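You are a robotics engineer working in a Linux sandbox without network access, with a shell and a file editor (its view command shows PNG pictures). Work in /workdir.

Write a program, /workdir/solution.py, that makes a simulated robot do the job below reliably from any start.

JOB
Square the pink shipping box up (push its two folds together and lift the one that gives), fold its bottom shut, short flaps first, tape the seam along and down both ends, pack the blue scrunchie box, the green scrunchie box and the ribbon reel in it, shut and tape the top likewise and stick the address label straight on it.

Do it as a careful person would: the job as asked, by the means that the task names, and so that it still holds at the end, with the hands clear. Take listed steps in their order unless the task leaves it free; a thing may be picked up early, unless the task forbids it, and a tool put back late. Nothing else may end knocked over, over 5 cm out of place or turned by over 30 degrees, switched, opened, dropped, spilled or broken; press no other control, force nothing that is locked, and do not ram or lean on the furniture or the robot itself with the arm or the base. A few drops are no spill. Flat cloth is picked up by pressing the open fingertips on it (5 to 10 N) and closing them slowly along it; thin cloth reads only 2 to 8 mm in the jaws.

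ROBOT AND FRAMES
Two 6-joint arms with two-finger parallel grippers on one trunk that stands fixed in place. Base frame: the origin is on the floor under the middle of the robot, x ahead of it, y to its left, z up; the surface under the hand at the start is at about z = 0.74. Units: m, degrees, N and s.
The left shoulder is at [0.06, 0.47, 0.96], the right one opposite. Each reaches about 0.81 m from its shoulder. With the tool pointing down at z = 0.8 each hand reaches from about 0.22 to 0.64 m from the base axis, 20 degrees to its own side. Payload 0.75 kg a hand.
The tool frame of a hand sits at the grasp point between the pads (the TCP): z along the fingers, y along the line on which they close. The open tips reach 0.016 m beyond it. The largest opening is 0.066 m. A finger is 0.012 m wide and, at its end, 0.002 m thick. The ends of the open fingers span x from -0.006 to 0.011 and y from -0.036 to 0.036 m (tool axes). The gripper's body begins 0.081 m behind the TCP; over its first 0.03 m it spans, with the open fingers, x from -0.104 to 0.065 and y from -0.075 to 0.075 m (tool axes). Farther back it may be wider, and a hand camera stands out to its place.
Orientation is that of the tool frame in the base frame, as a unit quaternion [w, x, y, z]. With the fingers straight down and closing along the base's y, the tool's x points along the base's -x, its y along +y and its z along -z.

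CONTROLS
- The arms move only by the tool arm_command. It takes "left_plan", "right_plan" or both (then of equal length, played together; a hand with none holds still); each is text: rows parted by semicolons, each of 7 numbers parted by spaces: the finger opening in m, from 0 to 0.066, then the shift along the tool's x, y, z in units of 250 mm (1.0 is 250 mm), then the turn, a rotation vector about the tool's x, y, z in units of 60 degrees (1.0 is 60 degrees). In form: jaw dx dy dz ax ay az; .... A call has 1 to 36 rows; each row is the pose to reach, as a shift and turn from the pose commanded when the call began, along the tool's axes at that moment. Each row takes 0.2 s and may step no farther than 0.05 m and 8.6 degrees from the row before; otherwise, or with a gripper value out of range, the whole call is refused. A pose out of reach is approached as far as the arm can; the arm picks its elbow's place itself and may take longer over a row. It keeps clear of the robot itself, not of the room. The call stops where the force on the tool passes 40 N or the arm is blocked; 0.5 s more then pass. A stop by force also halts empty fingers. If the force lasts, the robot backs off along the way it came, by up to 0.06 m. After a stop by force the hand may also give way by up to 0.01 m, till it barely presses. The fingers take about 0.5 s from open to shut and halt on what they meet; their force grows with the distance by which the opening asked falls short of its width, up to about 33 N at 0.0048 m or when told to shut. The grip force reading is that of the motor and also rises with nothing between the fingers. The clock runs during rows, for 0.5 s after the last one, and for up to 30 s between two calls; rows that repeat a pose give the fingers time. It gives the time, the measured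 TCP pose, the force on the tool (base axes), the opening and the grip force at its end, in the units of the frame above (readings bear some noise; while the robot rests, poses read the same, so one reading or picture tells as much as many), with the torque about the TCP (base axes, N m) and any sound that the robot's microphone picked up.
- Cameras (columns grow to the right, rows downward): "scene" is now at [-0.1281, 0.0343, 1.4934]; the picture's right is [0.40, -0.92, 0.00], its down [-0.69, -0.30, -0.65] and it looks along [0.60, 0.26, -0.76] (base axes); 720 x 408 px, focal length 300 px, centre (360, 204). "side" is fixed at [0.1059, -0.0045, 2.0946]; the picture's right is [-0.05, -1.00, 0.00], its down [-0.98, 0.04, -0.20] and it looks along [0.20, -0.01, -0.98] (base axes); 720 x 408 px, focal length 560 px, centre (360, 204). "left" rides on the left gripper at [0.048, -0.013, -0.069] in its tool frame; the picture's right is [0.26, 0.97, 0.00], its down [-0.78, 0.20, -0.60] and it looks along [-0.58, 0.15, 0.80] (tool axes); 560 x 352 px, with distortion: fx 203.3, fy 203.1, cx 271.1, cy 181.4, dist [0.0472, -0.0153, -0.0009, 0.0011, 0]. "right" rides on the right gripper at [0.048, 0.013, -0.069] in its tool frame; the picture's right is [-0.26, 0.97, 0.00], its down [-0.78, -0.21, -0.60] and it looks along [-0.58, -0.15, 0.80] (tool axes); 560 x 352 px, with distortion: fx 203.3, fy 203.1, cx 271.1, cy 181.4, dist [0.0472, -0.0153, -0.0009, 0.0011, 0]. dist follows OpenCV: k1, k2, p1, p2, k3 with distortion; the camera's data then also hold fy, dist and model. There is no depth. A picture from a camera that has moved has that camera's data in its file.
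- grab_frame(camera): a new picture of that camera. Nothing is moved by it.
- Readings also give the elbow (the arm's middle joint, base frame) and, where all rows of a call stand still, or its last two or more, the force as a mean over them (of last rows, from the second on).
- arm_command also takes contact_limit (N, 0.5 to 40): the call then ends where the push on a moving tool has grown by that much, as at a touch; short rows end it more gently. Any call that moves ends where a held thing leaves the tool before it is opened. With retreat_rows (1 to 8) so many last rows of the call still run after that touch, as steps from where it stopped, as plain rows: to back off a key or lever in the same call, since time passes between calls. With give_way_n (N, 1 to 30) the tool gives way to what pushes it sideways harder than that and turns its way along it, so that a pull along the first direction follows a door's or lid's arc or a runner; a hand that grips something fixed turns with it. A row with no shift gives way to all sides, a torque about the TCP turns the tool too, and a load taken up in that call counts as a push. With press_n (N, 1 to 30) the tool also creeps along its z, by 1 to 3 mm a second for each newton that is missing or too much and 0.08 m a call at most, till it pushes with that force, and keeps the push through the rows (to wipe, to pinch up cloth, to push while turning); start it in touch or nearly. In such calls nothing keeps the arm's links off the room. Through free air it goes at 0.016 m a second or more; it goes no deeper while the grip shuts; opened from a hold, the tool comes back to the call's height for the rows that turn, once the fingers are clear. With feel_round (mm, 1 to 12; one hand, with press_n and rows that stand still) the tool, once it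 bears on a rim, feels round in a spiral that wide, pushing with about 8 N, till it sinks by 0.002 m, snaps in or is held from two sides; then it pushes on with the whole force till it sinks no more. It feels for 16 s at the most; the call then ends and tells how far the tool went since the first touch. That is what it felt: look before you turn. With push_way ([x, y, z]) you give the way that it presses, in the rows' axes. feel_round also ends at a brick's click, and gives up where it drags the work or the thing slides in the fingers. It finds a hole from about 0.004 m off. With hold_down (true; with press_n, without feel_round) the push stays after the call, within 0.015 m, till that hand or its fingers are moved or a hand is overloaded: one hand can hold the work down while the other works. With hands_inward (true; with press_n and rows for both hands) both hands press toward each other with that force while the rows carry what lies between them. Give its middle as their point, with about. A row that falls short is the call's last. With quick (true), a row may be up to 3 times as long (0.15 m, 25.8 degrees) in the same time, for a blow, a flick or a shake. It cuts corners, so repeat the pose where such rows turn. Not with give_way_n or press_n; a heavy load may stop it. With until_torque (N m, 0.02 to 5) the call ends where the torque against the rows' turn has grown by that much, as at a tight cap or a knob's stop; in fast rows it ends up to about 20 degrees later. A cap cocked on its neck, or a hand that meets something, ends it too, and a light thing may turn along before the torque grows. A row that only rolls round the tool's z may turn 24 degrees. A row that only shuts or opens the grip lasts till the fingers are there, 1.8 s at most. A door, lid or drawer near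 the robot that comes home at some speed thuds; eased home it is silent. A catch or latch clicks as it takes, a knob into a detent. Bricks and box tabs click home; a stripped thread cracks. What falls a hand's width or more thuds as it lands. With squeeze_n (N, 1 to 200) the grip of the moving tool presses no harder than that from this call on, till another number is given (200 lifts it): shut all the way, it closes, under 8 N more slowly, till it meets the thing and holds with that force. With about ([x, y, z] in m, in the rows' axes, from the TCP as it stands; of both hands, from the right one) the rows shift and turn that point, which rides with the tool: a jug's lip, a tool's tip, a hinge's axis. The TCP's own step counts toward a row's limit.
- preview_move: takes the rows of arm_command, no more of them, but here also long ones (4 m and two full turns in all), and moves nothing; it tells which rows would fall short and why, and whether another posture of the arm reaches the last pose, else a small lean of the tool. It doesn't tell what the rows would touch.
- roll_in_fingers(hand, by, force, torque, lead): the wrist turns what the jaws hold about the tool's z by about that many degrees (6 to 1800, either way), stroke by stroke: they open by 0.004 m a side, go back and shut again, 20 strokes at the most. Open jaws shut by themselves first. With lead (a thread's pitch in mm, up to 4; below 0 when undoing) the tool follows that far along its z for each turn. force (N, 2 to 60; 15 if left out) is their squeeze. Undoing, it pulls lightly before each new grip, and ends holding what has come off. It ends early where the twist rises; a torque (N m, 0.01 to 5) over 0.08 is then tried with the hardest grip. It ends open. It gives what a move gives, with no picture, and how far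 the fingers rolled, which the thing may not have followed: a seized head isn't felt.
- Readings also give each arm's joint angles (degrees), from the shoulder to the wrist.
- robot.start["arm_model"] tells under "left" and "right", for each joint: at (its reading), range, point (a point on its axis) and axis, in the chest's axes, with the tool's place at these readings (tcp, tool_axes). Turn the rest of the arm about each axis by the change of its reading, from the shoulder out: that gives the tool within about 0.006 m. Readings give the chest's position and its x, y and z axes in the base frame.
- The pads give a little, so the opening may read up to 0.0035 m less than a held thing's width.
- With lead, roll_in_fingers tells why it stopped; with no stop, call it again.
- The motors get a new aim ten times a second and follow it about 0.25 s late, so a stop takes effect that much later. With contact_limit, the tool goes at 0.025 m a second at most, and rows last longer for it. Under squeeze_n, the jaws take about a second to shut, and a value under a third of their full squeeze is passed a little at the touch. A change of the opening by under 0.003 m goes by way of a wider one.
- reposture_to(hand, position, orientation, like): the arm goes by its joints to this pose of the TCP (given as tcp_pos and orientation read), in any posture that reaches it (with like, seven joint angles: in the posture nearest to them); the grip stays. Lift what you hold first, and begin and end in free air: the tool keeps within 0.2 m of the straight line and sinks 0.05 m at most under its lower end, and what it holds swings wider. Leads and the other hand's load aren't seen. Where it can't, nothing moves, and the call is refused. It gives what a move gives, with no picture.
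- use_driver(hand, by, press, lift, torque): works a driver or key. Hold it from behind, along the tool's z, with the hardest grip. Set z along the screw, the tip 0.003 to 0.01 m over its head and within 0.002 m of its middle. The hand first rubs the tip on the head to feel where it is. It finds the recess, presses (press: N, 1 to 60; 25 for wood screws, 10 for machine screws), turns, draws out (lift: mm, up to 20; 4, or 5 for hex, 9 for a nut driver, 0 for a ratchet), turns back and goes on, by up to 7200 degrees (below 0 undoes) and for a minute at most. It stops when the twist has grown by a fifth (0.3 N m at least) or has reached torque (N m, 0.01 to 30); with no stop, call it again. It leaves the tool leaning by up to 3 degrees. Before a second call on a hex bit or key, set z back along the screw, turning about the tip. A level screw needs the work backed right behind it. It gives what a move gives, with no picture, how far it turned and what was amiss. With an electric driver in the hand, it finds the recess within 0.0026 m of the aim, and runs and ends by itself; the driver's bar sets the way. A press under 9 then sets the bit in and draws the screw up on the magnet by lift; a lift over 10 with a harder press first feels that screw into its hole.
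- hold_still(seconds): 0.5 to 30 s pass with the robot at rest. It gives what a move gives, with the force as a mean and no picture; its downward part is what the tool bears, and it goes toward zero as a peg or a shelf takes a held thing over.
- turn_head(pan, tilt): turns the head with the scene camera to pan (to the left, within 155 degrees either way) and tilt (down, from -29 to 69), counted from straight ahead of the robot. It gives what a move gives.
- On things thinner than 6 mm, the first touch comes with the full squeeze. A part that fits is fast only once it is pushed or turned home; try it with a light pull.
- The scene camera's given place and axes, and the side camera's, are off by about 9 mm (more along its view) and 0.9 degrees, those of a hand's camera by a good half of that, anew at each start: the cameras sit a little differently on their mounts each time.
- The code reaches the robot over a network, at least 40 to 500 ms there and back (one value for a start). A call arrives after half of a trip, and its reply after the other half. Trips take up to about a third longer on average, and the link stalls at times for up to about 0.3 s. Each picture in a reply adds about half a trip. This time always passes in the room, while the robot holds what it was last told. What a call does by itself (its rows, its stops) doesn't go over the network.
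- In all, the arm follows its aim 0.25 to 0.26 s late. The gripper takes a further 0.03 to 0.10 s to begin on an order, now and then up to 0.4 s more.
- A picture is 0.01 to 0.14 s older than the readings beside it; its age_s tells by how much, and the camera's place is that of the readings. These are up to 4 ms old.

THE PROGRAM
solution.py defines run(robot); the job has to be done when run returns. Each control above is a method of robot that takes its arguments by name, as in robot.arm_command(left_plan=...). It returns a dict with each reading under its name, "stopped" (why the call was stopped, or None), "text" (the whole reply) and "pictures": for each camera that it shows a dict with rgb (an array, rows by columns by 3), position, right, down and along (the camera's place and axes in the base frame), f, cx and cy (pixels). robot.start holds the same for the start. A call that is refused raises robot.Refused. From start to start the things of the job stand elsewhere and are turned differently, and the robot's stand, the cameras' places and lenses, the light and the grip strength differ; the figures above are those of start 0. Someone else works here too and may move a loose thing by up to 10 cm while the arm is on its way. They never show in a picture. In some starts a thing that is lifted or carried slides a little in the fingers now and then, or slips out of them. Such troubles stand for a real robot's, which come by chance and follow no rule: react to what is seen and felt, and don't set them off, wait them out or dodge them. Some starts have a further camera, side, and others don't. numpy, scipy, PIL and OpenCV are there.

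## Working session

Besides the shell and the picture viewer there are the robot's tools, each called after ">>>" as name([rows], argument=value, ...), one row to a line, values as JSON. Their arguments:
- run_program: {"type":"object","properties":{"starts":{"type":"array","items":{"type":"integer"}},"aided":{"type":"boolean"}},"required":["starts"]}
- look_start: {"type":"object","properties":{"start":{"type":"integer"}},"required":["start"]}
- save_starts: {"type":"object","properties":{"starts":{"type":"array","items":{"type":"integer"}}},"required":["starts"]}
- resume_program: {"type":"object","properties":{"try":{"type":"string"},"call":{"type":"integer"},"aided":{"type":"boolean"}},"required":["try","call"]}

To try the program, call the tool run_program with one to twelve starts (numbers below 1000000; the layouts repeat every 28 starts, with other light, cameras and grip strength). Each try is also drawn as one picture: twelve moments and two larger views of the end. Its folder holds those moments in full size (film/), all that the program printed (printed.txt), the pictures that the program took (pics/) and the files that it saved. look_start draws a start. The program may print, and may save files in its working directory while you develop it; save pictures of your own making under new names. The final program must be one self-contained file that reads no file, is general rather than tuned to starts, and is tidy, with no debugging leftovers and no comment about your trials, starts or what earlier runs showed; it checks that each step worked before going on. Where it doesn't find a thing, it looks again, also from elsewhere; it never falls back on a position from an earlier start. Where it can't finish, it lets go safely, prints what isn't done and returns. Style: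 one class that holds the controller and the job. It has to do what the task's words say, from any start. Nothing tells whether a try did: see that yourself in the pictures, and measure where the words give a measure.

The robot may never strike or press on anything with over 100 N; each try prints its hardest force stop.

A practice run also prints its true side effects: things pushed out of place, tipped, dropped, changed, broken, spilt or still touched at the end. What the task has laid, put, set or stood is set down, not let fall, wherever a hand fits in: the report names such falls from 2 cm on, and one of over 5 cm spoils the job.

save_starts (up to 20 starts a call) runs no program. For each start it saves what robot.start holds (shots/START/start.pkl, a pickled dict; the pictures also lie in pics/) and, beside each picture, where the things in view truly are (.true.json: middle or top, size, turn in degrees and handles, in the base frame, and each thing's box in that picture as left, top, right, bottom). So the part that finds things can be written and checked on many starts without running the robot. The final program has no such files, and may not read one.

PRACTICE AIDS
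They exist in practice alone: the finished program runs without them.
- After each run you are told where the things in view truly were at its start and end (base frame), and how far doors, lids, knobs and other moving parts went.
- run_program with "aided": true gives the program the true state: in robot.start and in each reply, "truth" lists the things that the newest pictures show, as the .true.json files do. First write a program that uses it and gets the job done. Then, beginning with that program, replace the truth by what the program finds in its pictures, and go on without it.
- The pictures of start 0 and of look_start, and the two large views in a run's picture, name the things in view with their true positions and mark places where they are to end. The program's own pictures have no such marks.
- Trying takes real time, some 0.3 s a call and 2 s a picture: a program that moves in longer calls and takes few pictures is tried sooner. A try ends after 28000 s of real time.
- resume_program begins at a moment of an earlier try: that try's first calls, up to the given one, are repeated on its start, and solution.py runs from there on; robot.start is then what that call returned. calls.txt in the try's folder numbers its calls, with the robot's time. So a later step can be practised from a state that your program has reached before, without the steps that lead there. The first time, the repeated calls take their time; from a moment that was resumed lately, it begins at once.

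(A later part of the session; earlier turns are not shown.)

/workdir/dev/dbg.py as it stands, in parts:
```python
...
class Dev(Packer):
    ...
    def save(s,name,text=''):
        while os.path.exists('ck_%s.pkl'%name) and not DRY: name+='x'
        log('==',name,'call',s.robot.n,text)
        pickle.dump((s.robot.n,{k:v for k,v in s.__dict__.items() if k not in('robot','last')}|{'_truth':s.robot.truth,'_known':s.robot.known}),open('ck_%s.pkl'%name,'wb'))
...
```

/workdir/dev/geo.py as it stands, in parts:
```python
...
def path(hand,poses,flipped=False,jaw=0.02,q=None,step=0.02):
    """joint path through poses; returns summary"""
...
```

View /workdir/runs/099_start365/film.png

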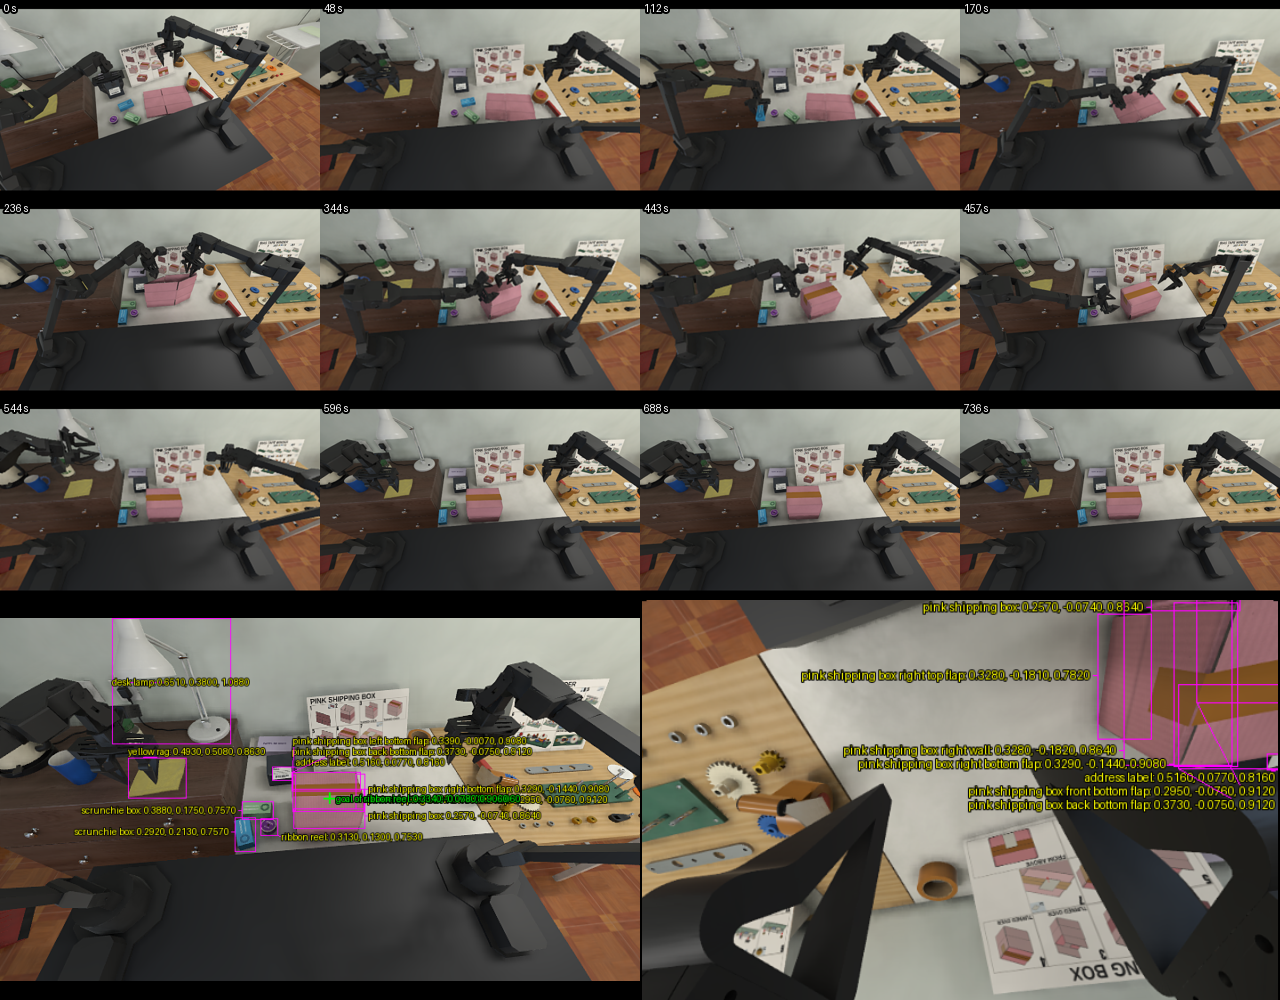

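View /workdir/runs/099_start372/film.png

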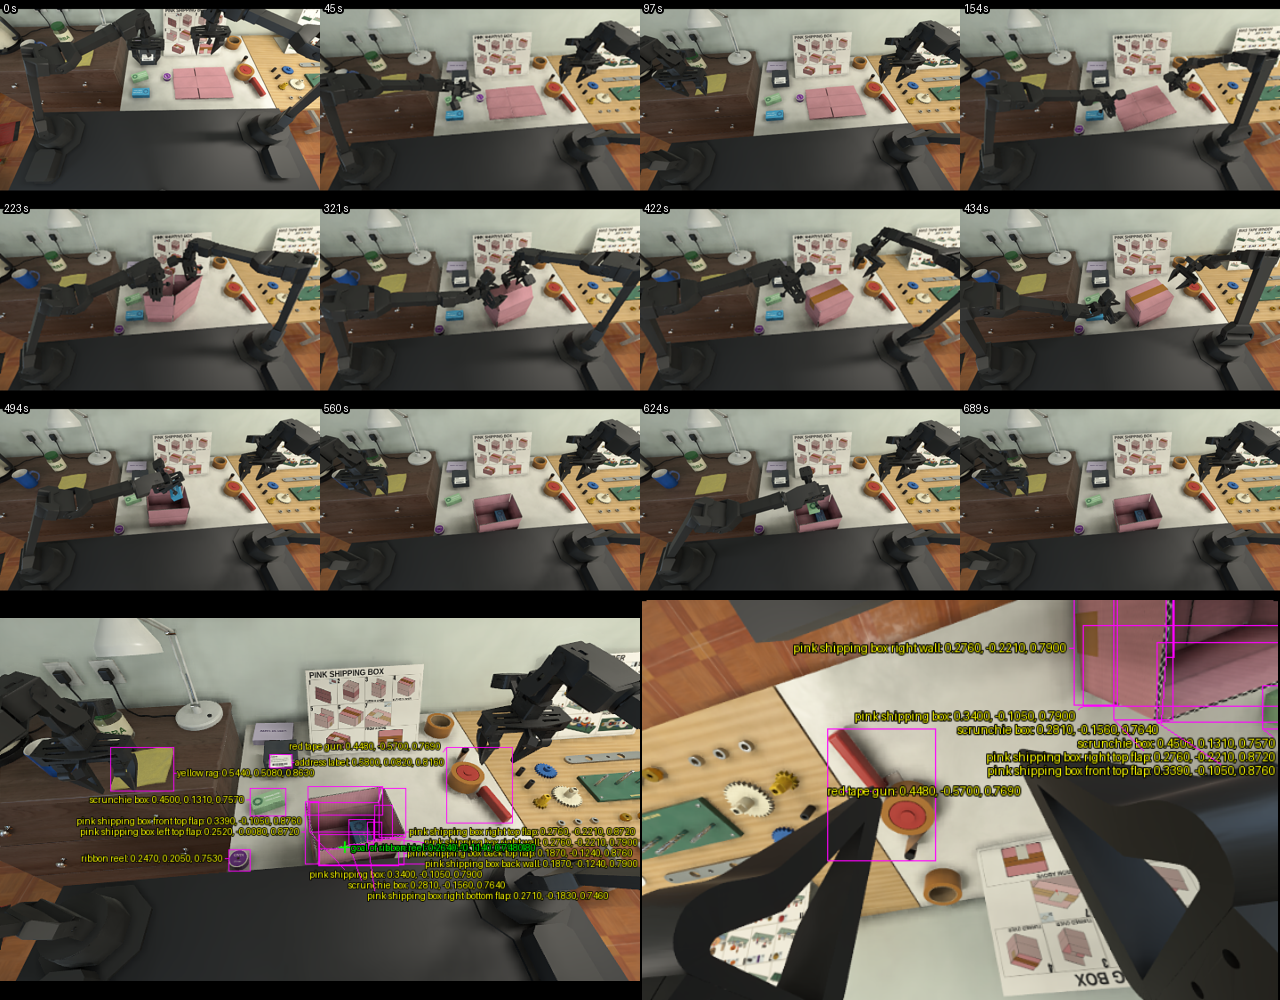

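```bash
cd /workdir; python3 - <<'E'
from PIL import Image, ImageDraw
import glob,os
R='/workdir/runs/099_start'
W,H=350,240
fs=['365/pics/207_scene','365/pics/225_scene','365/pics/243_scene','365/pics/257_scene','372/pics/212_scene','372/pics/222_scene','372/pics/230_scene','372/pics/238_scene']
out=Image.new('RGB',(4*W,2*H))
for k,f in enumerate(fs):
    im=Image.open(R+f+'.png').convert('RGB').crop((260,70,620,317)).resize((W,H),Image.LANCZOS)
    ImageDraw.Draw(im).text((3,3),f,fill='yellow'); out.paste(im,(k%4*W,k//4*H))
out.save('/workdir/tmp/a.png')
ss=[347,336,367,368,370,373,374,378,380,388]
W,H=280,190
out=Image.new('RGB',(5*W,4*H))
for k,s in enumerate(ss):
    f=sorted(glob.glob(f'{R}{s}/film/*.png'))[-1]
    im=Image.open(f).convert('RGB'); w,h=im.size
    im=im.crop((int(.36*w),int(.34*h),int(.76*w),int(.70*h))).resize((W,H),Image.LANCZOS); ImageDraw.Draw(im).text((3,3),f'{s} end',fill='yellow'); out.paste(im,(k%5*W,k//5*2*H))
    p=sorted(os.path.basename(x) for x in glob.glob(f'{R}{s}/pics/*.png'))
    i=max(i for i in range(40,len(p)-3) if p[i].endswith('left.png') and p[i+1].endswith('right.png') and p[i+2].endswith('scene.png'))
    for j in (0,1):
        im=Image.open(f'{R}{s}/pics/'+p[i+j]).convert('RGB').crop((170,20,390,260)).resize((W//2,H),Image.LANCZOS); out.paste(im,(k%5*W+j*W//2,(k//5*2+1)*H))
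out.save('/workdir/tmp/b.png')
E
cmp solution.py runs/099_start388/solution.py && echo "solution.py is the file that ran"
```

```text
solution.py is the file that ran
```

View /workdir/tmp/a.png

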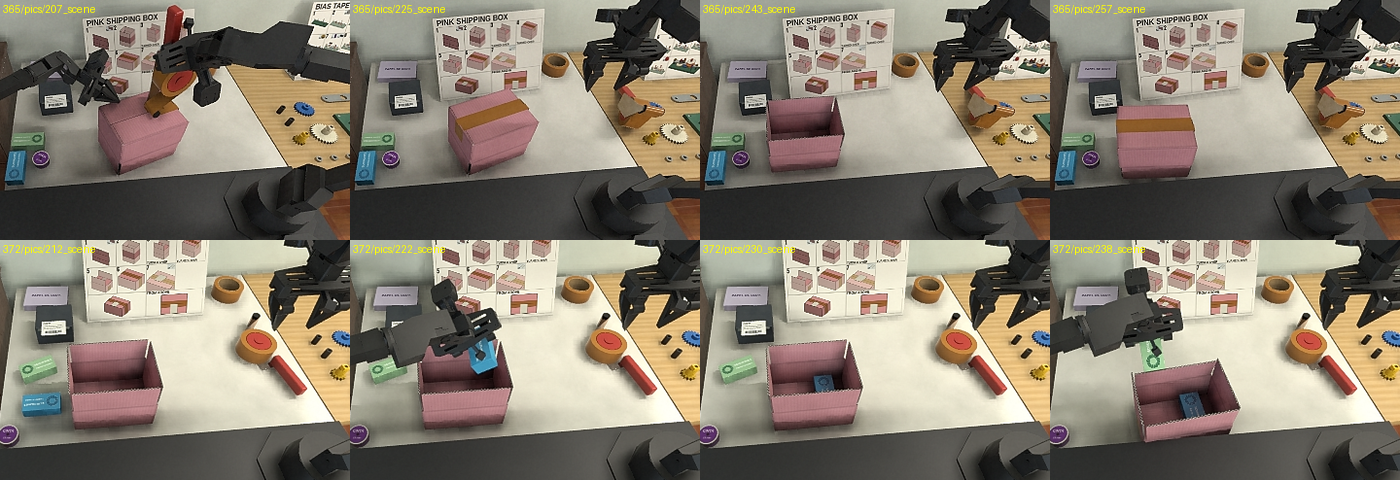

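View /workdir/tmp/b.png

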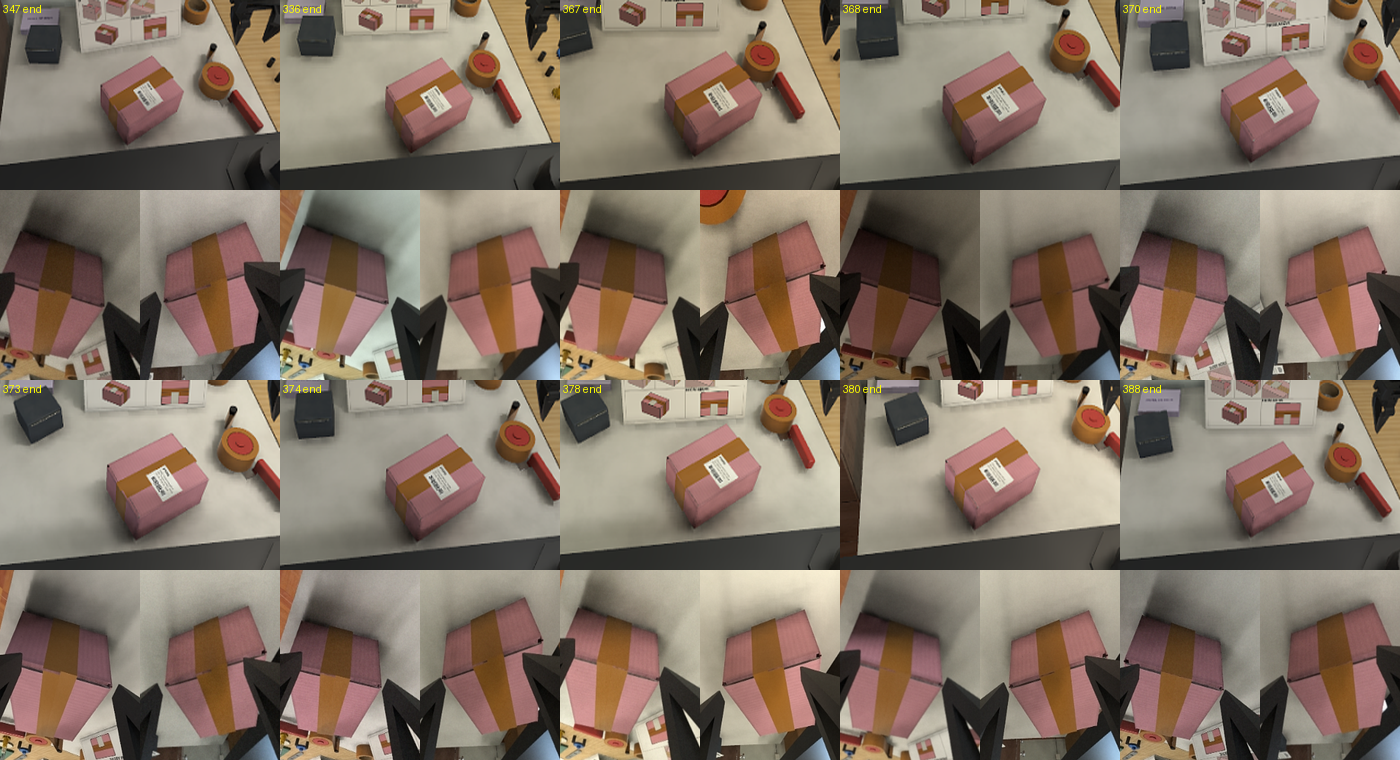

